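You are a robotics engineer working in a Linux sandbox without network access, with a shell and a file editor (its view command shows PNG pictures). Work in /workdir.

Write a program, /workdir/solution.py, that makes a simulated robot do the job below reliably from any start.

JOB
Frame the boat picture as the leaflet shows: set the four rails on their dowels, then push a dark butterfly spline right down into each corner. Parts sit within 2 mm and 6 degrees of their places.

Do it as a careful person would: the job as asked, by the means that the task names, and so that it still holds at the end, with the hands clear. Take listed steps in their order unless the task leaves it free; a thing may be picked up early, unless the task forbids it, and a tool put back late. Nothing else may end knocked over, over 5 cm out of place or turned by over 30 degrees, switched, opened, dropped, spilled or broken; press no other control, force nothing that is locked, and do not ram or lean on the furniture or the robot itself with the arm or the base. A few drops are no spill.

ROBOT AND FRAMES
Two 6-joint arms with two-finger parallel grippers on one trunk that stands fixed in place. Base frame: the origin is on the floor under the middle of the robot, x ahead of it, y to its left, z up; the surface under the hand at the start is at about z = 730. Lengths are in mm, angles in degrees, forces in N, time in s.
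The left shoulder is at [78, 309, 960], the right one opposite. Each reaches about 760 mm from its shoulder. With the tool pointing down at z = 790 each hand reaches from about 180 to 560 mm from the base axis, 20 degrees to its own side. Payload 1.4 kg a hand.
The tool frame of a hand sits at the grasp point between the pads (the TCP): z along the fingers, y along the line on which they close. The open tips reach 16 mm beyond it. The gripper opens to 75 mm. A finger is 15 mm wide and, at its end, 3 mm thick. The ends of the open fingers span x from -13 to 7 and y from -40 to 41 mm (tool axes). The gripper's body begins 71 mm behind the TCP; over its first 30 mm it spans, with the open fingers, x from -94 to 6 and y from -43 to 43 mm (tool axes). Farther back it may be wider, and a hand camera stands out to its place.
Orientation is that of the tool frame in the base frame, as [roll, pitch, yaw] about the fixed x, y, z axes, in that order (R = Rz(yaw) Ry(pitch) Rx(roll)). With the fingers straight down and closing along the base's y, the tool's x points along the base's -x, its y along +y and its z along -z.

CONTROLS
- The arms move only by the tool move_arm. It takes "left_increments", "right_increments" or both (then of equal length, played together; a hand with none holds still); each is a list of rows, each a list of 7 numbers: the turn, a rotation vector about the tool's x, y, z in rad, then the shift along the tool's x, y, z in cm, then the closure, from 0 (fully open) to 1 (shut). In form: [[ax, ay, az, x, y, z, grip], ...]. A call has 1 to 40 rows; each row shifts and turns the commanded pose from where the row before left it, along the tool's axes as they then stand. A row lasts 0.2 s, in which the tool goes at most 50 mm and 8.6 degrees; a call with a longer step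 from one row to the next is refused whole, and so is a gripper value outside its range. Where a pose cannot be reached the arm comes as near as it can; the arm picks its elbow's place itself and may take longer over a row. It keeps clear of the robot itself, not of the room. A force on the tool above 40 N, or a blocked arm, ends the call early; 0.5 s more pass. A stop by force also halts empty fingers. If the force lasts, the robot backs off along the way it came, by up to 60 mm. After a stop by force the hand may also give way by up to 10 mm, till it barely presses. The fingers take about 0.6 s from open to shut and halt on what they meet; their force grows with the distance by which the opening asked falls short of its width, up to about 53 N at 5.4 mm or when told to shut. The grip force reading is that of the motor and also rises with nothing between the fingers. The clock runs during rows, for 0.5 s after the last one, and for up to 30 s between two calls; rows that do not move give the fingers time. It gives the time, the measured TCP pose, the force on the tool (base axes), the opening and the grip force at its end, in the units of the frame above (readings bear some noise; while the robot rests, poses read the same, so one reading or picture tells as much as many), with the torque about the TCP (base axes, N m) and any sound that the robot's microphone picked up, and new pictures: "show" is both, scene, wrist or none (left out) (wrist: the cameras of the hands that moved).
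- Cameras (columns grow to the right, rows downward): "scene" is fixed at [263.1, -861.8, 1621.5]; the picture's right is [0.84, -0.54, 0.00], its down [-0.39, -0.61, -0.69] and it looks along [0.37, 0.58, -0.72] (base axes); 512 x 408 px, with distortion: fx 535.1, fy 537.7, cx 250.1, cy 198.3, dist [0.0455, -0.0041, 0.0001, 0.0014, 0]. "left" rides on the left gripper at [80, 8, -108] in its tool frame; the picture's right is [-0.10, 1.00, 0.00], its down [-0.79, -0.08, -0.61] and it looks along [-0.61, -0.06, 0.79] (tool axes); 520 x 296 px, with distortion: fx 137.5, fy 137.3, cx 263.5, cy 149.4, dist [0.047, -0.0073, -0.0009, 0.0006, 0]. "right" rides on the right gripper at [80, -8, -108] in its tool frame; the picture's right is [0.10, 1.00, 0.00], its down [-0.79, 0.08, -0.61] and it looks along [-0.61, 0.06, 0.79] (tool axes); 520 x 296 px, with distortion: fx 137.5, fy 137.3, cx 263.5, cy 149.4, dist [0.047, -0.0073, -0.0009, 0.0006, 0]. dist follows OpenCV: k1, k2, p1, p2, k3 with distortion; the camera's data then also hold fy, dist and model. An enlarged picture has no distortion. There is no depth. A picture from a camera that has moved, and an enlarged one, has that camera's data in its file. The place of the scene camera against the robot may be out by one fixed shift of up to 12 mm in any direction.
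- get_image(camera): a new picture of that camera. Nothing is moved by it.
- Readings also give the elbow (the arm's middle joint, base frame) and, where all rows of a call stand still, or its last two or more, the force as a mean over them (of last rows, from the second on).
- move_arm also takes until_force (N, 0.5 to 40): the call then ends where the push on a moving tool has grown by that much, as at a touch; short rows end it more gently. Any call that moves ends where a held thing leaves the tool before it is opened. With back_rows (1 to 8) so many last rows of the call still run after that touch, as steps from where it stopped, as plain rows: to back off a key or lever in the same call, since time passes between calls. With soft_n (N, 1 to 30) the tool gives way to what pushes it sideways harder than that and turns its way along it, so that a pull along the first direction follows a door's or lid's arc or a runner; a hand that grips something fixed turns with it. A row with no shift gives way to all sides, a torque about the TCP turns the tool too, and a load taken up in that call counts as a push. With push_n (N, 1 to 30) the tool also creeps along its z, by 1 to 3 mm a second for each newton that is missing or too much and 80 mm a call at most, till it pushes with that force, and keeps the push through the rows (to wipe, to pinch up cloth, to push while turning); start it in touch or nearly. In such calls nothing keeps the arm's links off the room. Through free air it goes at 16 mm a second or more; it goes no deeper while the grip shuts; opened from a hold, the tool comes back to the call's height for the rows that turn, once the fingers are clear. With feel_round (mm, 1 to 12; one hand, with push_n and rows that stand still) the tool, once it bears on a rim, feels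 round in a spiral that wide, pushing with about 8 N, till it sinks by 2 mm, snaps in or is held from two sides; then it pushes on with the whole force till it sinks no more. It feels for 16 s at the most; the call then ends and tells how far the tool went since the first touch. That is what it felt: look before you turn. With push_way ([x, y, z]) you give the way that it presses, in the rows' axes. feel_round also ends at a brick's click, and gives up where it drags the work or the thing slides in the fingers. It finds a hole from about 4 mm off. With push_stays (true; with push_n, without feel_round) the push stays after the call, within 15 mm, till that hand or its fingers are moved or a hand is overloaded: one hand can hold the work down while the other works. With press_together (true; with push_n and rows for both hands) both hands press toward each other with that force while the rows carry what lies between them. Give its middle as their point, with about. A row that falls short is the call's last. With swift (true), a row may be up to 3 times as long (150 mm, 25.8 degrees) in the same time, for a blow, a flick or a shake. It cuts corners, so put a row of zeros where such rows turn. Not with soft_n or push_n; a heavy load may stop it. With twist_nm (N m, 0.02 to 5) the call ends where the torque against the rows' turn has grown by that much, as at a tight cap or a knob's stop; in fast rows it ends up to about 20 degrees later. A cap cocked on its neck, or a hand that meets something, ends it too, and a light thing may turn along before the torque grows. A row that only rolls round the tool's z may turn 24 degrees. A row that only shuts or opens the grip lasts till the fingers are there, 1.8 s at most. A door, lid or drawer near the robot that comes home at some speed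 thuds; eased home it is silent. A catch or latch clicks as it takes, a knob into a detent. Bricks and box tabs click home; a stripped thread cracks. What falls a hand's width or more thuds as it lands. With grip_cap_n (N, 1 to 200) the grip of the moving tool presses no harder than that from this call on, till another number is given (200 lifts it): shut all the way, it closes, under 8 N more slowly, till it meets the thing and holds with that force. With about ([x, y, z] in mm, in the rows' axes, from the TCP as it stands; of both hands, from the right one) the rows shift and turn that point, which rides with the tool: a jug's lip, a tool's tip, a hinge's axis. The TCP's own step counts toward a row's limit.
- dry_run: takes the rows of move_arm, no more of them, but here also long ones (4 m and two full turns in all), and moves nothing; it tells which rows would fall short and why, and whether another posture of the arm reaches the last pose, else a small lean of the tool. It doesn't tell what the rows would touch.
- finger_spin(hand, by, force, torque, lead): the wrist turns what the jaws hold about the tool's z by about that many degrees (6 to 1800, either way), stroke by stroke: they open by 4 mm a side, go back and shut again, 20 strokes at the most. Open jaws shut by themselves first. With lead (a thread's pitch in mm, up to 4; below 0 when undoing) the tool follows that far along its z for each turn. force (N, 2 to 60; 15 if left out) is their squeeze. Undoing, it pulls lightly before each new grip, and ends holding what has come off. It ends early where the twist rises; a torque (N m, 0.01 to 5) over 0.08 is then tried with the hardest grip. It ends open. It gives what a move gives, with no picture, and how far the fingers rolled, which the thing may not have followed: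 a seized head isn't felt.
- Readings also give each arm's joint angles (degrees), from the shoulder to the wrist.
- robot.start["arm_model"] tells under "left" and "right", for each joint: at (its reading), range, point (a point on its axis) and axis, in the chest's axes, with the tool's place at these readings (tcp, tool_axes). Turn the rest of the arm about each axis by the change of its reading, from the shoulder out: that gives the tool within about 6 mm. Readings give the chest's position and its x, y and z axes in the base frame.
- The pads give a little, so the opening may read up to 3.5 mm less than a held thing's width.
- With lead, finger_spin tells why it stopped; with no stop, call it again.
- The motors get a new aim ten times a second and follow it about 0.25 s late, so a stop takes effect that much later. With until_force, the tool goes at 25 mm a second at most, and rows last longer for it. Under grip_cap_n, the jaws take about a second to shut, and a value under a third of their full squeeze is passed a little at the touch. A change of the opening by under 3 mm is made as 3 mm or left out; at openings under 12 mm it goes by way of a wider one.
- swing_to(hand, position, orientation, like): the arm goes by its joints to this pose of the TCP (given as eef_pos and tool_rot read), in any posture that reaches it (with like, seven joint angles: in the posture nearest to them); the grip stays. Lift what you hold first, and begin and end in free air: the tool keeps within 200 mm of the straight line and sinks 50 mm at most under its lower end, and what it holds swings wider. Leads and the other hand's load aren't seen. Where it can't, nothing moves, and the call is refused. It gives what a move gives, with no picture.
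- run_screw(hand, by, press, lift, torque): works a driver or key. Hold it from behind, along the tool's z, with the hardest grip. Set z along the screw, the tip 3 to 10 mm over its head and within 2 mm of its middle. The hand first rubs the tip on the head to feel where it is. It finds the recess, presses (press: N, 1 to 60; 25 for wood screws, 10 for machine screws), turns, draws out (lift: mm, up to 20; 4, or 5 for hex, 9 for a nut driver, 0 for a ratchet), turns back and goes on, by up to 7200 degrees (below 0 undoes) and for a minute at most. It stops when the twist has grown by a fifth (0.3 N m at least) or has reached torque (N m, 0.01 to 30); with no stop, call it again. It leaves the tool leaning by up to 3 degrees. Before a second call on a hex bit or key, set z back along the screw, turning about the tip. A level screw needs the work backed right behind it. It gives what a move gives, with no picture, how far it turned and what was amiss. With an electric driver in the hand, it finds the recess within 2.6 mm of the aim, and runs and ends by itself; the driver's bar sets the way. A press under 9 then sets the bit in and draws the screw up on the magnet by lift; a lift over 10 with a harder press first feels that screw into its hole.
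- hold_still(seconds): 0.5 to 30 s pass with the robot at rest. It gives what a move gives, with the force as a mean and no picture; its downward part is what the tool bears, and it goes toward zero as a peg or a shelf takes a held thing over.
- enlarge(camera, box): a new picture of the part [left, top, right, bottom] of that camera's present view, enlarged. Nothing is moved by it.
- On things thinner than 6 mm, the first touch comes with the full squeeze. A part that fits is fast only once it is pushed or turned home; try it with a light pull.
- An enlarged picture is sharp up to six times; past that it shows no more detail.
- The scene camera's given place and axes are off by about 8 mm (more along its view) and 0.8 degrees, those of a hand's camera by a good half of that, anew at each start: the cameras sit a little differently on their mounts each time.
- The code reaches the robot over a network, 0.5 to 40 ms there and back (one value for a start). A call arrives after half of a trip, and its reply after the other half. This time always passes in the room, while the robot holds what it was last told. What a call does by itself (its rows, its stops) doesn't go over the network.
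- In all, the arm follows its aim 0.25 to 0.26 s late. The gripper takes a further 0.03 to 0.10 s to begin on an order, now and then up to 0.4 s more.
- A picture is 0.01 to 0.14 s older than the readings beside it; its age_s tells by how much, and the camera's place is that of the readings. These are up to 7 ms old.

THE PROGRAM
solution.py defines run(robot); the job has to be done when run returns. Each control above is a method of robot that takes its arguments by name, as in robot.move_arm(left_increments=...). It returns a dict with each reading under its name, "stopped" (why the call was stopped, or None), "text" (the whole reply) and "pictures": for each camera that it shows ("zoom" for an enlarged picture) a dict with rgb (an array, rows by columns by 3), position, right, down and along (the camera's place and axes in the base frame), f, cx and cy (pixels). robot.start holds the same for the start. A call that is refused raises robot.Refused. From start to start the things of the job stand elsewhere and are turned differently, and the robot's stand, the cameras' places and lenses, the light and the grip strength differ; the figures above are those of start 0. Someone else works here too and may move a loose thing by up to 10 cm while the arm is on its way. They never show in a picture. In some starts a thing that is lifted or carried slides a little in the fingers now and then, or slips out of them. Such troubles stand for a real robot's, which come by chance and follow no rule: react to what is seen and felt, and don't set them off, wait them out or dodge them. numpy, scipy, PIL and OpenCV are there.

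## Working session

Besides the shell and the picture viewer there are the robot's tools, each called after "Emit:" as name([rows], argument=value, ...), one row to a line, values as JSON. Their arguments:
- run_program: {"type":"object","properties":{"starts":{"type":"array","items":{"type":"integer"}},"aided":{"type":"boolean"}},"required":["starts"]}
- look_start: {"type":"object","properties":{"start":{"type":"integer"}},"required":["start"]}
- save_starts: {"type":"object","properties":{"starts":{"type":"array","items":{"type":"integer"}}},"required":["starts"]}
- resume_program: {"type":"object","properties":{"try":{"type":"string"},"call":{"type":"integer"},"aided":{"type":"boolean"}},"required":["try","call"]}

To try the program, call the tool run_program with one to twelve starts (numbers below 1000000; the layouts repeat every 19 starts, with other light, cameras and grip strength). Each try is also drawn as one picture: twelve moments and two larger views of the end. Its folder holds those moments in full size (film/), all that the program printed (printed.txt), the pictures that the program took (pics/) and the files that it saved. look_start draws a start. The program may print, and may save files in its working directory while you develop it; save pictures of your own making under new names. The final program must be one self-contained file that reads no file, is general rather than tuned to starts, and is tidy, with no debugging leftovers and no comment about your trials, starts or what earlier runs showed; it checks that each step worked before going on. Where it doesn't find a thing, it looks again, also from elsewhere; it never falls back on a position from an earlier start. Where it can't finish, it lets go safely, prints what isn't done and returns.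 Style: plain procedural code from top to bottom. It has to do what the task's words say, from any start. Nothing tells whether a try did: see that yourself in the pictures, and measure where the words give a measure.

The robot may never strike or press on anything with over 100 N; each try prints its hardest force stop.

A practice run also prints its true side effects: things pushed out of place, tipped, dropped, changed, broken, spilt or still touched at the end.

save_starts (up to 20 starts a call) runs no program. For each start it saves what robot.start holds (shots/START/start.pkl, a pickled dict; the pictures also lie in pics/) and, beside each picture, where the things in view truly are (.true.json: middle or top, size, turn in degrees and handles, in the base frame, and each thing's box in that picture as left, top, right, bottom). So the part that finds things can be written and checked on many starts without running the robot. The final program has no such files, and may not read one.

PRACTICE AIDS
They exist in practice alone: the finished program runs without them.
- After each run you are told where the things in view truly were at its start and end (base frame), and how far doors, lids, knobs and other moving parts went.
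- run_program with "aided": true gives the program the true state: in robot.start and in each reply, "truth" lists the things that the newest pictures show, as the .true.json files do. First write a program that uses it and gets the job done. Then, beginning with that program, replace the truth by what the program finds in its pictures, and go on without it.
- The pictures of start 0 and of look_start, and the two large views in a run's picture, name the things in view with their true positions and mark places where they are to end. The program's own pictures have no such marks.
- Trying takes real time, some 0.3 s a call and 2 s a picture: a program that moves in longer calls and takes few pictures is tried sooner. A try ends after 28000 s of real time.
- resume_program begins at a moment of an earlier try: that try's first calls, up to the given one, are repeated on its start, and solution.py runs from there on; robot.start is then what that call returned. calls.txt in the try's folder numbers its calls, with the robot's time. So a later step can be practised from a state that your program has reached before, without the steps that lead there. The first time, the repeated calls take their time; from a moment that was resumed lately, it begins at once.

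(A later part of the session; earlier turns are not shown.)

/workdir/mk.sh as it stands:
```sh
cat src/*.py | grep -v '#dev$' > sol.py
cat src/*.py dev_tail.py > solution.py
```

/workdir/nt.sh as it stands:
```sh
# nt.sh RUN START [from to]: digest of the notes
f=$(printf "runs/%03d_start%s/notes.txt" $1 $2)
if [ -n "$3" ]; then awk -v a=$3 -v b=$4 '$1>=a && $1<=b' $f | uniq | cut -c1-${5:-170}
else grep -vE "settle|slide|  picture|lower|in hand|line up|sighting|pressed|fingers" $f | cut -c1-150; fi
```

```bash
cd /workdir; cat src/h_do.py src/z_run.py
```

```text
# ---------------------------------------------------------------- handling

MITRE_ROOM = 0.45     # a short rail goes in this far outward, to clear the long rails' ends


def grasp(hand, goal, width):
    """Lower the open fingers round a thing and shut them. True if they hold something of its width."""
    if not (settle(hand, raised(goal, 17), 1.5) and settle(hand, goal, 1)):
        return False
    set_opening(hand, 0)
    note("  shut", opening(hand), width, (tool_pose(hand) - goal)[:3, 3], W.now[hand + "_contact_force"])  #dev
    return width - 6 < opening(hand) < width + 4


def let_go(hand, width):
    """Open the fingers and draw them up along their pads, so as not to lift what leans on them."""
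    set_opening(hand, width)
    W.held, closing = None, aimed_pose(hand)[:3, 1]
    push(hand, HOVER * unit((0, 0, 1) - closing[2] * closing))


def tow_picture(plan):
    """Pull the picture some way toward where both arms can work on it, after clearing its way."""
    note("tow", plan.hand, plan.pitch, plan.cost, plan.gain, plan.pull, plan.handle, len(plan.struck), plan.end)  #dev
    if plan.struck:
        clear_one_of(plan.struck)
        return
    hand, W.tows, W.missed_tows = plan.hand, W.tows + 1, W.missed_tows + 1
    set_opening(hand, plan.width + 14)
    if travel(hand, raised(W.picture @ plan.hold, HOVER)) and see_picture(hand):
        goal = W.picture @ plan.hold
        pull = plan.pull * min(1, (150 - 2 * plan.pitch) / np.linalg.norm(plan.pull))
        while np.linalg.norm(pull) > 10 and (clearance(shifted(goal, pull), plan.width, [STAND]) < 0
                                             or not within_reach(hand, shifted(goal, pull), 0)):
            pull *= 0.9
        if grasp(hand, goal, plan.width):
            slide(hand, pull)
            W.picture = shifted(W.picture, flat((tool_pose(hand) - goal)[:3, 3]))
            W.place, W.missed_tows = W.place + 1, 0
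        let_go(hand, plan.width + 14)
    find_picture(hand)
    look_around(hand, W.picture[:3, 3] - (110, 0, 0))


def measure_grip(views):
    """Fit the held part, which may have slid in the fingers. False if it isn't seen."""
    held, tool = W.held, views[0].tool
    rail = held.kind in RAILS
    guesses = (tool @ pose(ry(turn), (along, 0, down)) @ held.in_hand for along, down, turn in itertools.product(
        (0, -7, 7, -14, 14) if rail else (0, -3, 3), (0, 4), (0, -10, 10, -22, 22)))
    best = first_good(itertools.chain(
        [fit(views, EDGES[held.kind], tool @ held.in_hand, 2.5 if rail else 1.5, (9, 9, 9, 2, 5, 5))],
        (fit(views, EDGES[held.kind], guess, 4 if rail else 2) for guess in guesses)))
    note("    in hand", best.score, best.hits, to_vector(inv(held.in_hand) @ inv(tool) @ best.T) * DEG)  #dev
    if best.score > 0.65:
        held.in_hand = inv(tool) @ best.T
    return best.score > 0.65


def sits_still(views):
    """Whether the held part is as it was in the fingers. Against a dark pocket a spline's
    distance can't be told, so only a change across the line of sight counts."""
    if W.held.kind in RAILS:
        return measure_grip(views)
    expected = views[0].tool @ W.held.in_hand
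    result = fit(views, EDGES["spline"], expected, 1.5, (1, 1, 1, 2, 5, 5))
    aside = np.cross((result.T - expected)[:3, 3], unit((expected - views[0].T)[:3, 3]))
    note("    still", result.score, result.hits, np.linalg.norm(aside), to_vector(inv(expected) @ result.T) * DEG)  #dev
    return result.score > 0.62 and np.linalg.norm(aside) < 0.6


def holding(hand):
    """Whether a part is still in the hand; if it has slipped out, remember where."""
    if W.held and opening(hand) < 4:
        note("LOST", tool_pose(hand)[:3, 3])  #dev
        print(f"A {NAMES[W.held.kind]} slipped out of the {hand} hand.")
        T = tool_pose(hand) @ W.held.in_hand
        W.held, W.fallen, W.fallen_along = None, T[:3, 3], T[:3, 0]
    return W.held is not None


def held_views(hand, margin):
    return close_views(hand, W.held.kind, tool_pose(hand) @ W.held.in_hand, margin)


def pick_up(hand, part, grip):
    """Take a loose part with a grip and lift it. True if it is in the hand."""
    note("pick", hand, part.kind, part.T[:3, 3], grip.cost, grip.opening, to_vector(pose(rx(180)) @ grip.hold) * DEG)  #dev
    set_opening(hand, grip.opening)
    planned = part.T
    if not (travel(hand, raised(part.T @ grip.hold, HOVER)) and refit(hand, part)):
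        return False
    goal = pose(rz(bearing((part.T @ grip.hold)[:, 1]) - bearing((planned @ grip.hold)[:, 1])) @ planned[:3, :3],
                part.T[:3, 3]) @ grip.hold
    distance, angle = apart(part.T, planned)
    if distance > 12 or angle > 40 or slack(hand, goal) < -3:
        return False
    if not grasp(hand, goal, grip.width):
        let_go(hand, grip.opening)
        return False
    forget(part)
    W.held = SimpleNamespace(hand=hand, kind=part.kind, in_hand=squeezed(inv(tool_pose(hand)) @ part.T, grip.axis),
                             width=grip.width, origin=goal, attempts=part.attempts)
    lift(hand, HOVER + 10)
    if holding(hand):
        measure_grip(held_views(hand, 10))
    return holding(hand)


def set_down(hand):
    """Put the held part down on a free place, or else back where it was. False if it slipped out."""
    held, blocked = W.held, []
    for attempt in range(7):
        places = [T for T in free_places(hand, held.kind) if all(apart(T, tried)[0] > 40 for tried in blocked)]
        way = way_down(hand, held.kind, held.in_hand, held.width, places)
        goal = way[0] if way else held.origin
        there = apart(aimed_pose(hand), raised(goal, HOVER))[0] < 15
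        arrived = travel(hand, raised(goal, HOVER))
        if not holding(hand):
            return False
        if not arrived:
            continue
        if not there and attempt < 3:
            point = (goal @ held.in_hand)[:3, 3]
            measure_grip(held_views(hand, 10))
            take_stock(snap(hand, square(point, 130)), point, 130)
            continue
        note("set down", (goal @ held.in_hand)[:3, 3], way and way[1])  #dev
        if settle(hand, raised(goal, 10), 1.5) and settle(hand, raised(goal, 1), 1.5):
            lift(hand, -2.5)
        if (tool_pose(hand) - goal)[2, 3] < 5 or attempt == 6:
            break
        blocked.append(goal @ held.in_hand)
        lift(hand, HOVER)
    if not holding(hand):
        return False
    T = tool_pose(hand) @ held.in_hand
    if held.kind in RAILS and tilt(T[:3, 2]) > 30:
        W.fallen = T[:3, 3]
    else:
        W.parts.append(SimpleNamespace(kind=held.kind, T=straightened(held.kind, T), score=0.5, attempts=held.attempts))
    let_go(hand, held.width + 12)
    return True


def misplacement(kind, T, slot):
    """How far a part's holes, or the corners of its foot, are beside and above their places in a slot."""
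    probes = np.array([(sign * HOLE_AT.get(kind, 10), 0, -HALF_SIZE[kind][2]) for sign in (1, -1)])
    off = apply(inv(slot) @ T, probes) - probes
    return np.linalg.norm(off[:, :2], axis=1).max(), off[:, 2].min(), off[:, 2].max()


def line_up(hand, slot):
    """Steer the held part by sight as it sinks toward its slot; going one way only keeps the joints'
    friction steady. Gives the slot's pose once the part hangs right over it, or None."""
    low = (tool_pose(hand) @ W.held.in_hand - W.picture @ slot)[2, 3]
    for step in range(18):
        if low < DOWEL_TOP + 1.5:
            lift(hand, 13)
            low += 11
        height = low - max(2.2, 0.55 * (low - 17))
        if not (nudge(hand, raised(W.picture @ slot, height) @ inv(W.held.in_hand)) and holding(hand)):
            return None
        views = held_views(hand, 30)
        result = sits_still(views) and first_good(fit_picture(views, W.picture, reach) for reach in (5, 2.4))
        if not result:
            return None
        level = rz(bearing(result.T[:, 0]))
        W.picture = pose(level, apply(result.T, slot[:3, 3]) - level @ slot[:3, 3])
        beside, low, _ = misplacement(W.held.kind, views[0].tool @ W.held.in_hand, W.picture @ slot)
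        note("   line up", beside, low, to_vector(inv(W.picture @ slot) @ views[0].tool @ W.held.in_hand) * DEG)  #dev
        if beside < 0.65 + 0.03 * step and low < 21.5:
            return W.picture @ slot
    return None


def lower_into(hand, target):
    """Let the lined-up part down into its slot. False if it stands on the rim instead."""
    def height():
        return (tool_pose(hand) @ W.held.in_hand - target)[2, 3]

    tips = apply(tool_pose(hand), FINGER_OUTLINE)[:, 2].min() - height() - W.picture[2, 3]
    end = max(DOWEL_TOP + 1.5 - tips, 0) if W.held.kind == "spline" else -0.5
    for goal in (9, 8, end, end, end):
        strained = (aimed_pose(hand) - tool_pose(hand))[2, 3] < -6.5 or W.now[hand + "_contact_force"][2] > 27
        if height() > goal + 1.5 and not strained and not lift(hand, max(goal - height(), -10), 2):
            return False
        note("   lower", to_vector(inv(target) @ tool_pose(hand) @ W.held.in_hand) * DEG, (aimed_pose(hand) - tool_pose(hand))[:3, 3], W.now[hand + "_contact_force"])  #dev
        if goal == 8 and height() > 11.5:
            return False
    return height() < max(end + 3, 6)


def put_in(hand):
    """Put the held part into a slot. Gives the slot's index, or None with the part perhaps still held."""
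    kind = W.held.kind
    for _ in range(7):
        way = holding(hand) and way_in(hand, kind, W.held.in_hand, W.held.width, margin=0)
        if not way:
            return None
        index, W.held.in_hand = way
        slot = SLOTS[kind][index] @ pose(None, (0, MITRE_ROOM * (kind == "short"), 0))
        note("put in", kind, index)  #dev
        if not (travel(hand, raised(W.picture @ slot, HOVER) @ inv(W.held.in_hand)) and holding(hand)):
            continue
        if not see_picture(hand):
            find_picture(hand)
            continue
        if not measure_grip(held_views(hand, 10)):
            continue
        target = line_up(hand, slot)
        if target is not None and lower_into(hand, target) or not holding(hand):
            let_go(hand, 2 * HALF_SIZE[kind][int(kind in RAILS)] + 7)
            return index
        lift(hand, 25)
    return None


def inspect(hand, kind, index):
    """Measure a part in its slot from where the hand is: its pose and its misplacement, or None."""
    views = close_views(hand, kind, W.picture @ SLOTS[kind][index], 30)
    picture = first_good(fit_picture(views, W.picture, reach) for reach in (5, 2.4))
    if picture is None:
        return None
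    slot = picture.T @ SLOTS[kind][index]
    blockers = blocking([(other_kind, picture.T @ SLOTS[other_kind][at])
                         for other_kind, at in W.seated - {(kind, index)}])
    best = first_good((fit(views, EDGES[kind], raised(slot, height), 2.4 if kind in RAILS else 1.5, (9, 9, 9, 2, 5, 5),
                           blockers) for height in (0, 3, 7, 11, 14)), 0.9)
    best = right_way_round(views, kind, best, blockers)
    if kind == "spline":      # its distance shows less well than that it stands in line with its pocket
        ray = unit((best.T - views[0].T)[:3, 3])
        best.T = shifted(best.T, ray * np.clip(flat((slot - best.T)[:3, 3]) @ ray / (1.02 - ray[2] ** 2), -7, 7))
    note("inspect", kind, index, best.score, best.hits, misplacement(kind, best.T, slot), to_vector(inv(slot) @ best.T) * DEG, tilt((best.T - views[0].T)[:3, 3]))  #dev
    return (best.T, *misplacement(kind, best.T, slot)) if best.score > 0.6 else None


def press(hand, kind, index, proud, newtons):
    """Push a part that stands proud of its slot straight down with the shut fingertips. True if it took the force."""
    slot, options = W.picture @ SLOTS[kind][index], []
    top = raised(slot, HALF_SIZE[kind][2] + proud)[:3, 3]
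    for pitch, turn in itertools.product(range(-24, 25, 8), range(0, 360, 30)):
        tool = tips_at(pointing_down(bearing(slot[:, 1]) + turn, pitch), pitch, 0, top)
        if within_reach(hand, tool, 4) and clearance(tool, 0, [STAND]) > 0:
            options.append((abs(pitch + 6) + 40 * bool(turn % 180) + 0.1 * apart(tool, aimed_pose(hand))[1], tool))
    if not options:
        return False
    hold = inv(W.picture) @ min(options, key=lambda entry: entry[0])[1]
    set_opening(hand, 0)
    if not (travel(hand, raised(W.picture @ hold, 30)) and see_picture(hand)):
        return False
    goal, force = W.picture @ hold, 0
    if settle(hand, raised(goal, 12), 2) and settle(hand, raised(goal, 4), 1.5):
        idle = W.now[hand + "_contact_force"][2]
        for _ in range(3 + int(newtons / 3 + proud / 2)):
            aside = flat((goal - tool_pose(hand))[:3, 3])
            if force > newtons or not push(hand, 0.4 * aside - (0, 0, 3), 1.5):
                break
            force = W.now[hand + "_contact_force"][2] - idle
            note("  pressed", (tool_pose(hand) - goal)[:3, 3], apart(tool_pose(hand), goal)[1], (aimed_pose(hand) - goal)[:3, 3], W.now[hand + "_contact_force"])  #dev
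    lift(hand, HOVER + 10)
    return force > newtons


def confirm(hand, kind, index, looking=True, attempts=0):
    """Check that a part sits right down in its slot; looking tells whether the hand is over it already.
    A spline is pushed home first, and so is a rail that stands proud, harder each time.
    A part that still doesn't sit is a loose one again, with so many attempts spent on it."""
    last, pushes = None, 0
    W.seated.add((kind, index))
    for attempt in range(5):
        if attempt or not looking:
            look_at(hand, apply(W.picture, SLOTS[kind][index][:3, 3]), 200, attempt - looking, slant=32)
        found = inspect(hand, kind, index) if see_picture(hand) or find_picture(hand) else None
        if found is None:
            continue
        last, beside, low, high = found
        if beside < 1.8 and high < 1.5 and (kind in RAILS or (kind, index) in W.pushed):
            return True
        if beside < 2.5 and low < 12.5 and attempt < 4 and press(hand, kind, index, max(low, 0), 16 + 4 * pushes):
            W.pushed.add((kind, index))
            pushes += 1
    W.seated.discard((kind, index))
    W.pushed.discard((kind, index))
    if last is None:
        W.fallen = apply(W.picture, SLOTS[kind][index][:3, 3])
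    else:
        W.parts.append(SimpleNamespace(kind=kind, T=last, score=0.5, attempts=attempts))
    return False


def rake(hand, rail):
    """Pull a rail that is beyond grasping toward the arm, after clearing its way."""
    hook = hooks(hand, rail)
    if hook is None:
        return False
    tool, way = hook
    length = np.clip(beyond_base(hand, rail.T[:3, 3]) - 525, 30, 100)
    while length > 25 and in_the_way(rail, way * length, 19):
        length -= 4
    blockers = in_the_way(rail, way * length, 19)
    note("rake", rail.T[:3, 3], tilt(tool[:3, 2]), length, way, len(blockers))  #dev
    if blockers:
        return clear_one_of(blockers)
    set_opening(hand, 0)
    planned = rail.T
    if not (travel(hand, raised(tool, HOVER)) and refit(hand, rail)) or apart(rail.T, planned)[0] > 10:
        return False
    goal = shifted(tool, (rail.T - planned)[:3, 3])
    if settle(hand, raised(goal, 16), 1.5) and settle(hand, goal, 1.2):
        slide(hand, way * (length + 8))
        push(hand, -5 * way)
    lift(hand, HOVER)
    forget(rail)
    look_around(hand, planned[:3, 3] + way * length)
    find_boards()
    return True


def hand_for(part):
    """The hand on a part's side; the hands take turns at a stubborn part that both can reach."""
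    hand = nearer_hand(part.T[:3, 3])
    if part.attempts > 2 and part.attempts % 2 and beyond_base(other(hand), part.T[:3, 3]) < 560:
        return other(hand)
    return hand


def clear_away(part):
    """Move a part to a free place near its arm, standing as it should."""
    hand = hand_for(part)
    grip = grip_for_setting_aside(hand, part)
    if grip is not None:
        return pick_up(hand, part, grip) and set_down(hand)
    if part.kind in RAILS and beyond_base(hand, part.T[:3, 3]) > 525:
        return rake(hand, part)
    neighbours = [known for known in W.parts if known is not part and distances(part.T[:3, 3], *part_box(known)) < 60]
    for known in neighbours:
        grip = examine(known) and grip_for_setting_aside(hand, known)
        if grip:
            return pick_up(hand, known, grip) and set_down(hand)
    return False


def clear_one_of(parts):
    part = min(parts, key=lambda part: part.attempts)
    part.attempts += 1
    return examine(part) and clear_away(part)


def work_on(part, due):
    """Put a loose part in if it is due and can go straight there; else bring it to where it can."""
    part.attempts += 1
    if not examine(part):
        return
    hand = hand_for(part)
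    for index in open_slots(part.kind):
        offs = [misplacement(part.kind, T, W.picture @ SLOTS[part.kind][index]) for T in turned_ways(part.kind, part.T)]
        if any(beside < 2.5 and high < 4 for beside, _, high in offs):
            forget(part)
            confirm(hand, part.kind, index, looking=False, attempts=part.attempts)
            return
    grip = grip_for_slot(hand, part) if due else None
    if grip is None:
        clear_away(part)
    elif pick_up(hand, part, grip):
        index = put_in(hand)
        if index is not None:
            confirm(hand, part.kind, index)
        elif holding(hand):
            set_down(hand)


# ---------------------------------------------------------------- the job

PATIENCE = 3600      # seconds after which no further step is begun


def start_up(robot):
    W.__dict__.clear()
    W.robot, W.now = robot, robot.start
    W.chest = np.array(robot.start["chest position"], float)
    W.picture, W.sightings, W.place, W.misfit = None, [], 0, 0
    W.tows, W.missed_tows = 0, 0
    W.parts, W.seated, W.pushed, W.held = [], set(), set(), None
    W.fallen, W.fallen_along = None, np.zeros(3)
    W.boards, W.mistakes, W.surveys, W.surface = [], [], 0, np.zeros(MAP_SHAPE, np.float32)
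    W.errors, W.unseat, W.aim, W.closure, W.mount, W.wood = {}, {}, {}, {}, {}, {}
    W.straightest = dict.fromkeys(HANDS, STRAIGHTEST)
    W.dice = np.random.default_rng(0)
    for hand in HANDS:
        set_errors(hand, np.zeros(11))
        W.aim[hand], W.closure[hand] = read_pose(hand), 0.0
        W.mount[hand] = inv(read_pose(hand)) @ camera_pose(robot.start["pictures"][hand])


def calibrate():
    if not all(calibrate_camera(hand) for hand in HANDS):
        print("The hand cameras could not be calibrated.")
        return False
    for hand in HANDS:
        if not find_picture(hand, sight_picture):
            print("The boat picture was not found.")
            return False
        calibrate_arm(hand, 6)
    return True


def bring_picture_near(stuck):
    """Tow the picture if that helps. False if it stays where it is."""
    tolerance = -50 if stuck else 27 if W.seated else 15
    plan = plan_towing() if present_awkwardness() > tolerance and W.tows < 16 else None
    if plan is None or plan.gain < 6:
        return False
    tow_picture(plan)
    return True


def all_sit():
    """Look once more at each part in its slot."""
    def middle(slot):
        return apply(W.picture, SLOTS[slot[0]][slot[1]][:3, 3])

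    return all(confirm(nearer_hand(middle(slot)), *slot, looking=False)
               for slot in sorted(W.seated, key=lambda slot: middle(slot)[1]))


def assemble():
    """Work through the leaflet's order: long rails, short rails, splines."""
    calibrated_near = False
    for _ in range(70):
        due = next((kind for kind in KINDS if open_slots(kind)), None)
        if W.now["t"] > PATIENCE:
            return
        if due is None:
            if all_sit():
                return
        elif W.fallen is not None:
            point, W.fallen = W.fallen, None
            for way in range(5):
                search_near(point, way)
        elif not loose(due) or (lacking() and W.surveys < 2):
            if W.surveys > 7:
                return
            survey()
        else:
            strays = [part for part in W.parts if part.score and on_the_picture(part) and part.attempts < 8]
            part = min(strays or loose(due), key=lambda part: (part.attempts // 4, -part.T[1, 3]))
            if not strays and bring_picture_near(stuck=part.attempts > 4):
                continue
            if not calibrated_near:
                calibrated_near = True
                for hand in HANDS:
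                    calibrate_arm(hand, 4)
            work_on(part, part.kind == due)


def run(robot):
    start_up(robot)
    try:
        if calibrate():
            assemble()
    except Exception as error:
        print(f"The work ended early: {error!r}")
    if W.held and holding(W.held.hand):
        set_down(W.held.hand)
    for hand in HANDS:
        stow(hand)
    missing = [f"{len(open_slots(kind))} {NAMES[kind]}(s)" for kind in KINDS if open_slots(kind)]
    print("Not in place: " + ", ".join(missing) + "." if missing else "The picture is framed.")
```

```bash
cd /workdir; sh nt.sh 55 420 420 800 | grep -v -e "in hand" -e "picture 0" -e settle | cut -c1-200 | head -220
```

```text
421   shut 26.9 28.0 [-0.8, -0.2, -0.0] [2.9, -0.2, 4.7]
424 put in long 1
431    line up 2.26 29.51 [0.3, -1.9, 29.7, -0.1, 0.2, -0.4]
434    line up 1.79 24.26 [-1.1, -1.1, 25.4, -0.1, 1.2, -0.2]
437    line up 2.44 17.57 [-1.5, -1.7, 17.7, -1.0, 0.1, 0.2]
440    line up 2.43 14.87 [-1.5, -1.7, 15.1, -0.5, -0.2, 0.2]
444    line up 3.18 27.83 [1.8, 2.2, 28.7, 1.0, -0.9, 0.3]
447    line up 0.25 23.78 [-0.2, -0.1, 24.2, 0.4, -0.4, 0.2]
450    line up 0.91 21.09 [0.4, 0.6, 21.1, 0.0, -0.1, 0.2]
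453    line up 0.29 20.5 [-0.1, -0.0, 20.6, -0.3, 0.1, 0.2]
454    lower [-1.3, -0.8, 14.0, -0.7, 0.4, 0.3] [-0.4, 1.1, -2.7] [-6.1, 4.5, 6.4]
455    lower [-2.5, -0.7, 13.1, -0.6, 0.6, 0.3] [-0.5, -0.1, -7.8] [3.2, -4.5, 14.9]
456 put in long 1
463    line up 1.3 29.51 [-1.0, -0.6, 29.8, -0.5, -0.3, 0.2]
466    line up 1.4 27.27 [0.6, 1.1, 27.9, 0.4, -0.6, 0.2]
469    line up 2.0 22.3 [0.9, 1.6, 22.7, 0.2, -0.4, 0.2]
472    line up 2.98 17.44 [-2.0, -2.0, 17.7, -1.1, 0.3, 0.1]
475    line up 1.68 15.26 [-0.0, -1.2, 16.2, -1.0, 1.0, -0.4]
479    line up 3.35 22.05 [-1.3, -2.8, 22.1, -0.1, 0.1, -0.2]
482    line up 1.25 24.4 [1.2, -0.1, 24.9, 1.2, -0.5, -0.2]
485    line up 3.57 24.28 [2.8, 1.8, 24.8, 1.3, -0.5, -0.2]
488    line up 0.91 21.36 [0.9, -0.1, 21.5, 0.3, 0.1, -0.2]
491    line up 0.59 20.26 [0.4, 0.3, 20.4, 0.3, 0.1, -0.1]
492    lower [-1.2, -0.8, 13.7, 0.1, 0.4, -0.0] [-0.4, -0.6, -2.7] [5.3, -4.5, 9.1]
493    lower [-1.4, -0.7, 11.8, -0.0, 0.6, -0.4] [-0.5, -0.8, -6.5] [-4.7, 3.8, 11.1]
494 put in long 1
501    line up 5.46 30.23 [-3.3, -4.3, 32.3, -1.1, -2.3, -0.0]
504    line up 8.44 26.42 [-5.3, -6.4, 26.9, -0.7, -0.5, -0.1]
507    line up 8.17 21.95 [-5.5, -5.8, 22.1, -0.3, -0.1, 0.2]
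510    line up 9.53 16.7 [-7.2, -6.2, 16.9, 0.3, 0.3, 0.1]
513    line up 8.2 17.63 [-5.8, -5.8, 17.7, 0.2, -0.1, 0.0]
516    line up 8.57 16.38 [-6.0, -6.1, 16.4, 0.4, 0.1, 0.0]
519    line up 8.59 15.14 [-5.9, -6.3, 15.1, 0.5, 0.0, 0.0]
523    line up 9.02 26.09 [-6.1, -6.6, 26.1, -0.4, 0.0, 0.0]
526    line up 7.94 22.48 [-5.4, -5.7, 22.5, -0.3, 0.1, 0.0]
529    line up 7.86 20.7 [-5.3, -5.8, 20.9, 0.1, 0.2, 0.0]
532    line up 8.38 19.57 [-5.7, -6.1, 19.6, 0.0, 0.1, 0.0]
535    line up 7.7 18.5 [-5.2, -5.7, 18.6, 0.0, 0.1, 0.0]
538    line up 7.76 17.86 [-5.2, -5.7, 17.9, 0.2, 0.1, 0.0]
541    line up 6.57 16.22 [-4.4, -4.9, 16.3, 0.1, -0.0, 0.0]
544    line up 8.12 14.32 [-5.5, -6.0, 14.4, 0.3, 0.1, 0.0]
548    line up 8.85 19.86 [-5.9, -6.5, 20.0, -0.2, 0.1, 0.0]
551    line up 5.98 22.21 [-4.3, -4.1, 22.4, -0.2, -0.2, 0.1]
554    line up 10.83 15.95 [-7.5, -7.6, 16.1, -0.6, 0.1, 0.2]
560 set down [360.0, 375.0, 737.0] 0.0
571   refit long [1.0, 347, [358.4, 376.5, 736.6], [-0.8, -1.3, -0.5, 0.2, 0.5, 0.2]]
571 pick left long [358.4, 376.5, 736.6] 0.0 44.0 [-2.6, -0.0, -12.7, -0.0, 0.0, -0.0]
575   refit long [0.99, 268, [359.4, 375.3, 734.9], [1.4, 0.7, -1.6, -0.2, -0.4, 0.1]]
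581   shut 26.9 28.0 [-0.1, -0.7, -0.1] [-3.0, -1.2, 2.5]
584 put in long 1
591    line up 2.83 32.29 [-1.4, -1.7, 33.1, -2.8, 1.0, -0.3]
594    line up 4.86 16.93 [-2.9, -3.7, 17.0, -0.7, -0.1, 0.1]
597    line up 1.72 20.68 [-0.9, 1.0, 21.1, 1.2, -0.5, 0.4]
600    line up 3.01 18.92 [1.0, 2.4, 19.4, 1.4, -0.5, 0.3]
603    line up 1.91 18.23 [0.9, 1.4, 18.4, 0.6, 0.2, 0.2]
606    line up 2.6 14.87 [-1.8, -1.6, 15.5, -0.4, 0.7, 0.2]
610    line up 3.21 22.49 [-2.3, -2.1, 23.2, -0.5, 0.8, 0.0]
613    line up 2.49 21.68 [-1.1, -2.1, 21.7, -0.2, 0.0, -0.1]
616    line up 2.53 24.54 [1.9, 1.3, 25.0, 0.8, -0.5, -0.2]
619    line up 2.45 22.2 [1.9, 1.3, 22.5, 0.7, -0.3, -0.2]
622    line up 1.03 21.43 [1.0, 0.1, 21.6, 0.1, -0.2, -0.1]
625    line up 1.33 19.85 [1.2, 0.4, 20.0, 0.1, -0.1, -0.1]
628    line up 0.7 19.14 [0.4, -0.4, 19.1, -0.2, -0.0, -0.1]
629    lower [-0.9, -1.6, 13.8, -0.5, 0.2, -0.1] [0.1, -1.5, -4.3] [-8.1, 4.7, 6.2]
630    lower [-0.7, -2.4, 12.4, -0.5, 0.3, -0.2] [0.9, -1.2, -8.8] [1.0, -1.5, 15.5]
631 put in long 1
638    line up 3.62 26.75 [-2.0, -2.8, 26.8, -0.8, 0.0, -0.1]
641    line up 1.2 27.18 [-0.4, -0.9, 27.6, -0.7, 0.4, -0.1]
644    line up 0.29 21.68 [0.1, -0.1, 22.4, 0.6, -0.8, 0.3]
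647    line up 0.94 20.51 [-0.7, 0.3, 21.0, 1.1, -0.5, 0.2]
650    line up 3.93 22.47 [1.7, 3.2, 22.8, 1.0, -0.4, 0.3]
653    line up 3.15 20.86 [1.5, 2.6, 20.9, 0.5, -0.0, 0.2]
656    line up 2.94 16.56 [-2.2, -1.5, 17.3, -1.0, 0.8, 0.2]
659    line up 3.89 14.77 [-2.9, -2.3, 14.9, -0.7, 0.1, 0.2]
663    line up 1.55 25.99 [0.3, 1.2, 26.6, 0.6, -0.7, 0.2]
666    line up 2.0 25.64 [1.4, 1.2, 26.2, 0.6, -0.6, 0.1]
669    line up 0.41 21.96 [0.4, -0.0, 22.0, 0.0, -0.1, 0.1]
672    line up 0.47 21.15 [0.2, -0.4, 21.4, -0.5, 0.2, 0.0]
673    lower [-1.2, -1.3, 14.5, -0.6, 0.4, -0.1] [0.8, -0.4, -1.8] [4.1, -3.7, 6.7]
674    lower [-2.2, -1.0, 13.1, -0.4, 0.6, -0.1] [0.5, -1.3, -7.0] [3.2, -3.5, 13.2]
675 put in long 1
682    line up 2.3 31.36 [-1.0, -1.9, 31.4, -0.1, 0.1, -0.1]
685    line up 1.6 27.0 [-0.2, -1.2, 27.6, -1.0, 0.6, -0.3]
688    line up 2.36 16.37 [-1.2, -1.9, 16.6, -0.5, -0.2, -0.1]
691    line up 2.72 19.13 [2.0, 1.6, 19.9, 0.8, -0.9, -0.0]
694    line up 2.75 18.54 [2.0, 1.6, 19.2, 0.8, -0.8, 0.1]
697    line up 1.37 17.74 [1.2, 0.6, 17.7, -0.0, -0.0, 0.1]
700    line up 0.76 16.43 [0.0, -0.6, 16.9, -1.1, 0.6, 0.1]
701    lower [-0.6, -1.6, 13.9, -1.2, 0.8, 0.1] [0.5, 0.5, -3.6] [0.0, 0.0, 7.9]
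702    lower [-1.8, -1.2, 13.1, -1.0, 1.0, 0.2] [0.3, -0.7, -8.7] [4.3, -3.6, 13.8]
703 put in long 1
710    line up 0.16 32.42 [-0.2, -0.1, 33.1, 1.2, -0.8, 0.1]
713    line up 2.48 23.89 [-1.8, -1.8, 24.1, 0.1, -0.3, 0.0]
716    line up 1.89 21.72 [0.9, 1.5, 22.2, 0.4, -0.5, 0.1]
719    line up 1.38 19.43 [-0.9, -1.0, 19.5, -0.3, 0.0, 0.0]
722    line up 1.36 19.44 [-0.8, -1.0, 19.5, -0.2, 0.1, 0.0]
725    line up 1.02 17.35 [-0.5, -0.8, 17.5, -0.6, 0.1, 0.0]
728    line up 2.76 14.64 [-1.9, -1.9, 14.7, -0.5, -0.1, 0.0]
732    line up 0.97 24.0 [0.8, -0.4, 24.4, 0.4, -0.5, -0.1]
735    line up 2.21 25.02 [1.9, 0.9, 25.6, 0.7, -0.6, -0.1]
738    line up 1.35 21.57 [0.4, -0.9, 22.4, -0.8, 0.9, -0.3]
741    line up 6.03 14.89 [-3.2, -5.0, 15.0, -0.8, -0.2, -0.1]
745    line up 1.58 30.35 [0.9, 1.1, 31.0, 1.2, -0.7, 0.0]
748    line up 3.72 25.08 [-2.4, -2.7, 25.2, -0.4, 0.2, -0.0]
751    line up 2.37 22.49 [-1.6, -1.7, 22.5, -0.2, 0.0, 0.0]
754    line up 2.24 20.68 [-1.5, -1.6, 20.8, -0.3, 0.1, 0.0]
757    line up 2.5 16.96 [-1.7, -1.8, 17.0, -0.4, 0.1, 0.0]
760    line up 1.12 17.28 [-0.6, -0.9, 17.4, -0.1, -0.1, 0.0]
761    lower [-0.6, -0.5, 9.5, -0.0, -0.2, 0.0] [1.3, 0.8, 1.6] [-0.5, -0.3, 0.9]
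762    lower [-0.3, -0.6, 0.0, -0.1, 0.0, -0.0] [1.3, 1.2, 1.0] [-8.0, 5.9, 3.2]
767 inspect long 1 0.98 276 [0.28, 0.32, 0.4] [-0.3, 0.0, 0.4, 0.1, 0.0, -0.0] 25.31
771   refit long [0.99, 357, [648.7, -269.2, 744.3], [2.0, -0.6, 1.6, 0.2, -0.1, 0.3]]
771 pick right long [648.7, -269.2, 744.3] 19.0 44.0 [-1.4, -2.1, -13.9, 12.0, -15.6, -178.2]
775   refit long [0.99, 337, [648.0, -267.3, 744.2], [2.0, -0.2, -0.1, -0.3, -0.4, 0.2]]
782   shut 27.2 28.0 [1.3, -0.2, 0.1] [1.3, 0.3, 3.8]
790 set down [360.0, -400.0, 737.0] 0.0
```

```bash
cd /workdir; cat nt.sh; ls runs | tail -40 | tr '\n' ' '; cat > dr.py <<'E'
import subprocess,sys,re,glob,ast
import numpy as np
tot=0;fail=0
for run in sys.argv[1:]:
    for d in sorted(glob.glob(f'runs/{int(run):03d}_start*')):
        s=d.split('start')[1]
        t=subprocess.run(['sh','nt.sh',run,s],capture_output=True,text=True).stdout.split('\n')
        cur=None;out=[]
        for l in t:
            if 'put in' in l:
                cur=dict(name=l.split('put in')[1].strip(),lu=[],lo=[]);out.append(cur)
            elif 'line up' in l and cur is not None:
                cur['lu'].append(ast.literal_eval(re.search(r'\[.*?\]',l).group()))
            elif ' lower ' in l and cur is not None:
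                cur['lo'].append(ast.literal_eval(re.search(r'\[.*?\]',l).group()))
        line=[]
        for c in out:
            if not c['lo']:
                line.append(f"{c['name']}:nolineup{len(c['lu'])}");continue
            ok=c['lo'][-1][2]<7
            tot+=1;fail+=not ok
            dr=np.array(c['lo'][0][:2])-np.array(c['lu'][-1][:2])
            if not ok: line.append(f"{c['name']}:RIM({len(c['lu'])}) {np.round(dr,1).tolist()}")
            elif line and line[-1].startswith(c['name']): line.append(f"{c['name']}:ok({len(c['lu'])}) {np.round(dr,1).tolist()}")
        print(run,s,len(out),' | '.join(line))
print(tot,fail)
E
python dr.py 50 52 55
```

```text
# nt.sh RUN START [from to]: digest of the notes
f=$(printf "runs/%03d_start%s/notes.txt" $1 $2)
if [ -n "$3" ]; then awk -v a=$3 -v b=$4 '$1>=a && $1<=b' $f | uniq | cut -c1-${5:-170}
else grep -vE "settle|slide|  picture|lower|in hand|line up|sighting|pressed|fingers" $f | cut -c1-150; fi
050_start385 050_start386 050_start387 050_start388 050_start389 050_start390 051_start390 052_start390 052_start391 052_start392 052_start393 052_start394 052_start395 052_start396 052_start397 053_start398 053_start399 053_start401 053_start402 053_start403 053_start404 053_start405 053_start406 053_start407 053_start408 053_start409 053_start410 054_start407 055_start411 055_start412 055_start413 055_start414 055_start415 055_start416 055_start417 055_start418 055_start420 055_start421 055_start422 055_start423 50 378 9 long 0:nolineup0 | long 1:nolineup0 | short 1:nolineup0 | short 0:nolineup0 | spline 0:nolineup0 | spline 2:nolineup0 | spline 3:nolineup0 | spline 1:nolineup0 | spline 1:nolineup0
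50 379 10 long 1:nolineup0 | long 0:nolineup0 | short 1:nolineup0 | short 1:nolineup0 | short 1:nolineup0 | short 0:nolineup0 | spline 1:nolineup0 | spline 0:nolineup0 | spline 2:nolineup0 | spline 3:nolineup0
50 380 11 long 0:nolineup0 | long 1:nolineup0 | short 1:nolineup0 | short 1:nolineup0 | short 1:nolineup0 | short 1:nolineup0 | short 0:nolineup0 | spline 2:nolineup0 | spline 0:nolineup0 | spline 3:nolineup0 | spline 1:nolineup0
50 382 9 long 1:nolineup0 | long 0:nolineup0 | short 1:nolineup0 | short 0:nolineup0 | short 0:nolineup0 | spline 1:nolineup0 | spline 0:nolineup0 | spline 2:nolineup0 | spline 3:nolineup0
50 383 13 long 0:nolineup0 | long 1:nolineup0 | short 1:nolineup0 | short 1:nolineup0 | short 1:nolineup0 | short 1:nolineup0 | short 0:nolineup0 | short 0:nolineup0 | short 0:nolineup0 | spline 0:nolineup0 | spline 1:nolineup0 | spline 2:nolineup0 | spline 3:nolineup0
50 384 8 long 0:nolineup0 | long 1:nolineup0 | short 1:nolineup0 | short 0:nolineup0 | spline 1:nolineup0 | spline 0:nolineup0 | spline 2:nolineup0 | spline 3:nolineup0
50 385 12 long 0:nolineup0 | long 0:nolineup0 | long 1:nolineup0 | long 1:nolineup0 | short 1:nolineup0 | short 1:nolineup0 | short 0:nolineup0 | spline 0:nolineup0 | spline 1:nolineup0 | spline 1:nolineup0 | spline 2:nolineup0 | spline 3:nolineup0
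50 386 8 long 1:nolineup0 | long 0:nolineup0 | short 1:nolineup0 | short 0:nolineup0 | spline 1:nolineup0 | spline 0:nolineup0 | spline 2:nolineup0 | spline 3:nolineup0
50 387 8 long 0:nolineup0 | long 1:nolineup0 | short 1:nolineup0 | short 0:nolineup0 | spline 0:nolineup0 | spline 2:nolineup0 | spline 3:nolineup0 | spline 1:nolineup0
50 388 11 long 1:nolineup0 | long 1:nolineup0 | long 1:nolineup0 | long 0:nolineup0 | short 1:nolineup0 | short 0:nolineup0 | short 0:nolineup0 | spline 1:nolineup0 | spline 0:nolineup0 | spline 2:nolineup0 | spline 3:nolineup0
50 389 8 long 0:nolineup0 | long 1:nolineup0 | short 1:nolineup0 | short 0:nolineup0 | spline 2:nolineup0 | spline 0:nolineup0 | spline 3:nolineup0 | spline 1:nolineup0
50 390 1 long 0:nolineup0
52 390 9 long 1:nolineup0 | long 0:nolineup0 | short 0:nolineup0 | short 1:nolineup0 | spline 1:nolineup0 | spline 3:nolineup0 | spline 0:nolineup0 | spline 2:nolineup0 | spline 2:nolineup0
52 391 9 long 0:nolineup0 | long 1:nolineup0 | short 1:nolineup0 | short 1:nolineup0 | short 0:nolineup0 | spline 2:nolineup0 | spline 0:nolineup0 | spline 3:nolineup0 | spline 1:nolineup0
52 392 8 long 0:nolineup0 | long 1:nolineup0 | short 0:nolineup0 | short 1:nolineup0 | spline 2:nolineup0 | spline 0:nolineup0 | spline 3:nolineup0 | spline 1:nolineup0
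52 393 8 long 0:nolineup0 | long 1:nolineup0 | short 1:nolineup0 | short 0:nolineup0 | spline 0:nolineup0 | spline 2:nolineup0 | spline 3:nolineup0 | spline 1:nolineup0
52 394 8 long 1:nolineup0 | long 0:nolineup0 | short 1:nolineup0 | short 0:nolineup0 | spline 1:nolineup0 | spline 0:nolineup0 | spline 2:nolineup0 | spline 3:nolineup0
52 395 9 long 0:nolineup0 | long 1:nolineup0 | short 1:nolineup0 | short 1:nolineup0 | short 0:nolineup0 | spline 0:nolineup0 | spline 1:nolineup0 | spline 3:nolineup0 | spline 2:nolineup0
52 396 15 long 1:nolineup0 | long 0:nolineup0 | short 0:nolineup0 | short 0:nolineup0 | short 0:nolineup0 | short 0:nolineup0 | short 0:nolineup0 | short 1:nolineup0 | spline 1:nolineup0 | spline 3:nolineup0 | spline 3:nolineup0 | spline 0:nolineup0 | spline 2:nolineup0 | spline 2:nolineup0 | spline 2:nolineup0
52 397 17 long 0:nolineup0 | long 0:nolineup0 | long 1:nolineup0 | short 1:nolineup0 | short 1:nolineup0 | short 1:nolineup0 | short 1:nolineup0 | short 1:nolineup0 | short 1:nolineup0 | short 1:nolineup0 | short 1:nolineup0 | short 1:nolineup0 | short 0:nolineup0 | spline 0:nolineup0 | spline 2:nolineup0 | spline 3:nolineup0 | spline 1:nolineup0
55 411 8 long 0:nolineup0 | long 1:nolineup0 | short 0:nolineup0 | short 1:nolineup0 | spline 2:nolineup0 | spline 0:nolineup0 | spline 1:nolineup0 | spline 3:nolineup0
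55 412 9 long 0:nolineup0 | long 1:nolineup0 | short 1:nolineup0 | short 0:nolineup0 | spline 2:nolineup0 | spline 0:nolineup0 | spline 3:nolineup0 | spline 1:nolineup0 | spline 1:nolineup0
55 413 11 long 0:nolineup0 | long 1:nolineup0 | long 1:nolineup0 | short 1:nolineup0 | short 0:nolineup0 | spline 0:nolineup0 | spline 1:nolineup0 | spline 2:nolineup0 | spline 2:nolineup0 | spline 2:nolineup0 | spline 3:nolineup0
55 414 11 long 0:nolineup0 | long 1:nolineup0 | long 1:nolineup0 | long 1:nolineup0 | short 1:nolineup0 | short 0:nolineup0 | short 0:nolineup0 | spline 0:nolineup0 | spline 1:nolineup0 | spline 3:nolineup0 | spline 2:nolineup0
55 415 8 long 1:nolineup0 | long 0:nolineup0 | short 0:nolineup0 | short 1:nolineup0 | spline 1:nolineup0 | spline 3:nolineup0 | spline 0:nolineup0 | spline 2:nolineup0
55 416 9 long 1:nolineup0 | long 0:nolineup0 | short 1:nolineup0 | short 0:nolineup0 | spline 1:nolineup0 | spline 0:nolineup0 | spline 0:nolineup0 | spline 2:nolineup0 | spline 3:nolineup0
55 417 10 long 1:nolineup0 | long 1:nolineup0 | long 1:nolineup0 | long 0:nolineup0 | short 1:nolineup0 | short 0:nolineup0 | spline 1:nolineup0 | spline 0:nolineup0 | spline 2:nolineup0 | spline 3:nolineup0
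55 418 8 long 0:nolineup0 | long 1:nolineup0 | short 1:nolineup0 | short 0:nolineup0 | spline 2:nolineup0 | spline 0:nolineup0 | spline 3:nolineup0 | spline 1:nolineup0
55 420 16 long 1:nolineup0 | long 1:nolineup0 | long 1:nolineup0 | long 1:nolineup0 | long 1:nolineup0 | long 1:nolineup0 | long 1:nolineup0 | long 1:nolineup0 | long 1:nolineup0 | long 0:nolineup0 | short 1:nolineup0 | short 0:nolineup0 | spline 0:nolineup0 | spline 1:nolineup0 | spline 2:nolineup0 | spline 3:nolineup0
55 421 16 long 0:nolineup0 | long 1:nolineup0 | long 1:nolineup0 | short 1:nolineup0 | short 1:nolineup0 | short 1:nolineup0 | short 1:nolineup0 | short 1:nolineup0 | short 1:nolineup0 | short 0:nolineup0 | spline 0:nolineup0 | spline 1:nolineup0 | spline 1:nolineup0 | spline 1:nolineup0 | spline 3:nolineup0 | spline 2:nolineup0
55 422 10 long 1:nolineup0 | long 0:nolineup0 | short 1:nolineup0 | short 1:nolineup0 | short 0:nolineup0 | short 0:nolineup0 | spline 1:nolineup0 | spline 0:nolineup0 | spline 2:nolineup0 | spline 3:nolineup0
55 423 9 long 0:nolineup0 | long 1:nolineup0 | long 1:nolineup0 | short 1:nolineup0 | short 0:nolineup0 | spline 0:nolineup0 | spline 1:nolineup0 | spline 2:nolineup0 | spline 3:nolineup0
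0 0
```

```bash
cd /workdir; sed -i "s/\['sh','nt.sh',run,s\]/['sh','nt.sh',run,s,'0','99999']/" dr.py; python dr.py 48 49 50 52 55 | cut -c1-420
```

```text
48 300 9 short 0:RIM(4) [-0.7, -0.4] | short 0:ok(4) [0.4, -0.3]
48 318 11 short 1:nolineup18 | short 1:RIM(4) [0.4, 0.6] | short 1:RIM(5) [-0.5, 0.6] | short 1:ok(4) [-0.9, -0.1]
48 325 8 
48 345 15 long 1:nolineup0 | long 1:RIM(6) [3.1, 0.0] | long 1:nolineup18 | long 1:nolineup0 | long 1:ok(11) [-0.2, 0.1] | spline 1:nolineup18 | spline 1:RIM(16) [1.0, 2.1] | spline 1:ok(5) [-0.3, -0.3] | spline 3:nolineup18 | spline 3:ok(4) [-0.3, 0.1]
48 361 12 long 1:nolineup0 | long 1:ok(3) [-0.4, -0.7] | short 1:nolineup0 | short 1:ok(9) [0.3, 0.0] | short 1:nolineup18 | short 1:ok(9) [0.3, -0.4]
48 365 11 long 1:nolineup18 | long 1:nolineup18 | long 1:nolineup18 | long 1:ok(9) [-0.5, 0.2]
48 377 15 short 0:RIM(4) [-0.5, -0.2] | short 0:RIM(15) [-1.5, -1.4] | short 0:RIM(7) [-1.0, -1.0] | short 0:RIM(5) [0.2, 0.0] | short 0:RIM(12) [-0.7, -0.7] | short 0:nolineup18 | short 0:ok(8) [-0.3, -0.3] | short 1:RIM(13) [-2.3, 0.5] | short 1:ok(14) [0.0, -0.3]
48 476 12 long 1:nolineup0 | long 1:RIM(5) [0.2, 1.1] | long 1:ok(11) [-0.7, 0.4] | short 0:RIM(5) [2.6, 0.8] | short 0:ok(5) [0.6, -0.4]
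49 361 11 long 1:RIM(6) [-1.9, 1.3] | long 1:ok(12) [1.2, -0.7] | short 0:nolineup0 | short 0:ok(7) [0.1, -0.9] | spline 3:RIM(6) [-0.9, -0.5] | spline 3:ok(9) [0.0, 0.5]
50 378 9 spline 1:RIM(5) [-1.0, -0.8] | spline 1:ok(5) [1.1, -0.4]
50 379 10 short 1:RIM(4) [-1.8, 1.3] | short 1:ok(4) [0.2, -0.7]
50 380 11 short 1:RIM(12) [0.3, 0.3] | short 1:ok(4) [0.2, -0.7] | short 1:RIM(15) [-1.8, -0.8] | short 1:ok(16) [1.2, -0.1]
50 382 9 short 0:RIM(4) [-0.2, 0.3] | short 0:ok(4) [0.0, 0.6]
50 383 13 short 1:RIM(4) [-0.9, 0.9] | short 1:RIM(11) [-0.9, 0.9] | short 1:RIM(5) [0.9, 0.8] | short 1:ok(6) [-1.2, 0.7] | short 0:RIM(4) [-0.4, 1.9] | short 0:RIM(6) [0.3, 1.2] | short 0:ok(4) [-0.2, -0.7]
50 384 8 
50 385 12 long 0:RIM(9) [-1.2, -1.0] | long 0:ok(8) [0.4, 0.9] | long 1:nolineup18 | long 1:ok(5) [-0.6, 0.5] | spline 1:nolineup7 | spline 1:ok(10) [-0.1, 0.3]
50 386 8 
50 387 8 
50 388 11 long 1:RIM(8) [-2.1, -1.4] | long 1:nolineup18 | long 1:ok(4) [0.3, 0.7]
50 389 8 
50 390 1 
52 390 9 spline 2:nolineup18 | spline 2:ok(8) [-0.2, 0.7]
52 391 9 short 1:RIM(11) [1.0, 2.0] | short 1:ok(5) [-0.2, 0.5]
52 392 8 
52 393 8 
52 394 8 
52 395 9 short 1:RIM(4) [0.8, -0.4] | short 1:ok(4) [-0.2, -0.7]
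52 396 15 short 0:RIM(4) [-0.1, -0.6] | short 0:nolineup18 | short 0:RIM(5) [-0.9, -1.5] | short 0:RIM(12) [0.6, 1.3] | short 0:ok(5) [-1.1, 0.2] | spline 3:RIM(6) [1.6, 1.1] | spline 3:ok(4) [-1.4, 0.0] | spline 2:RIM(8) [0.4, -0.3] | spline 2:RIM(10) [0.8, -0.2] | spline 2:ok(6) [0.1, 0.8]
52 397 17 long 0:nolineup18 | long 0:ok(7) [-0.3, 0.2] | short 1:RIM(7) [-0.5, -0.7] | short 1:RIM(12) [-0.5, -1.1] | short 1:RIM(9) [-0.8, -0.5] | short 1:RIM(5) [-1.7, -0.7] | short 1:RIM(5) [0.3, -0.1] | short 1:RIM(4) [-1.6, -1.4] | short 1:RIM(15) [0.0, 0.0] | short 1:RIM(16) [-0.8, -0.2] | short 1:ok(10) [-0.7, 1.1]
55 411 8 
55 412 9 spline 1:RIM(13) [-2.5, 0.1] | spline 1:ok(5) [0.2, 0.4]
55 413 11 long 1:RIM(16) [0.9, -2.0] | long 1:ok(11) [-0.7, 1.0] | spline 2:RIM(5) [0.0, 1.0] | spline 2:RIM(7) [-0.6, 0.9] | spline 2:ok(5) [0.1, 0.4]
55 414 11 long 1:RIM(6) [1.0, -1.3] | long 1:RIM(4) [1.1, -1.2] | long 1:ok(7) [-0.3, -0.7] | short 0:nolineup0 | short 0:ok(5) [-0.1, 0.0]
55 415 8 
55 416 9 spline 0:RIM(5) [1.7, 2.4] | spline 0:RIM(7) [0.5, 0.2]
55 417 10 long 1:RIM(6) [-1.5, -1.3] | long 1:RIM(6) [-1.3, -1.8] | long 1:ok(5) [-0.2, 0.6]
55 418 8 
55 420 16 long 1:RIM(5) [-0.3, -1.2] | long 1:RIM(12) [-2.1, -3.1] | long 1:RIM(8) [-1.2, -0.8] | long 1:RIM(10) [-1.6, -1.1] | long 1:nolineup18 | long 1:RIM(13) [-1.3, -1.2] | long 1:RIM(12) [-1.4, -0.9] | long 1:RIM(7) [-0.6, -1.0] | long 1:ok(17) [0.0, 0.4]
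55 421 16 long 1:nolineup0 | long 1:ok(9) [1.1, 1.5] | short 1:RIM(3) [-2.6, -1.7] | short 1:ok(8) [0.0, -0.2] | short 1:RIM(4) [-2.6, -0.9] | short 1:RIM(7) [-2.0, -0.4] | short 1:ok(4) [-1.1, 0.0] | spline 1:RIM(5) [-0.5, -0.8] | spline 1:RIM(5) [-0.2, -1.3] | spline 1:ok(4) [0.2, 0.7]
55 422 10 short 0:RIM(5) [1.7, 1.0] | short 0:ok(4) [0.1, 0.0]
55 423 9 long 1:RIM(15) [1.9, -1.8] | long 1:ok(5) [0.4, 0.0]
396 67
```

```bash
cd /workdir; sh mk.sh && cp sol.py solution.py && cp sol.py ver/056_clean.py && python lint.py | tail; grep -n "note(" solution.py | head; wc -l solution.py; tail -2 runs/055_start420/calls.txt | cut -c1-200
```

```text
undefined kind top
undefined yaw top
undefined pitch top
undefined roll top
undefined back top
undefined front top
undefined thickness top
attrs never read {None}
lines 2022 longest 120 over 120: 0
[]
2022 solution.py
1205 1229.1 s enlarge
1206 1232.8 s move_arm
```

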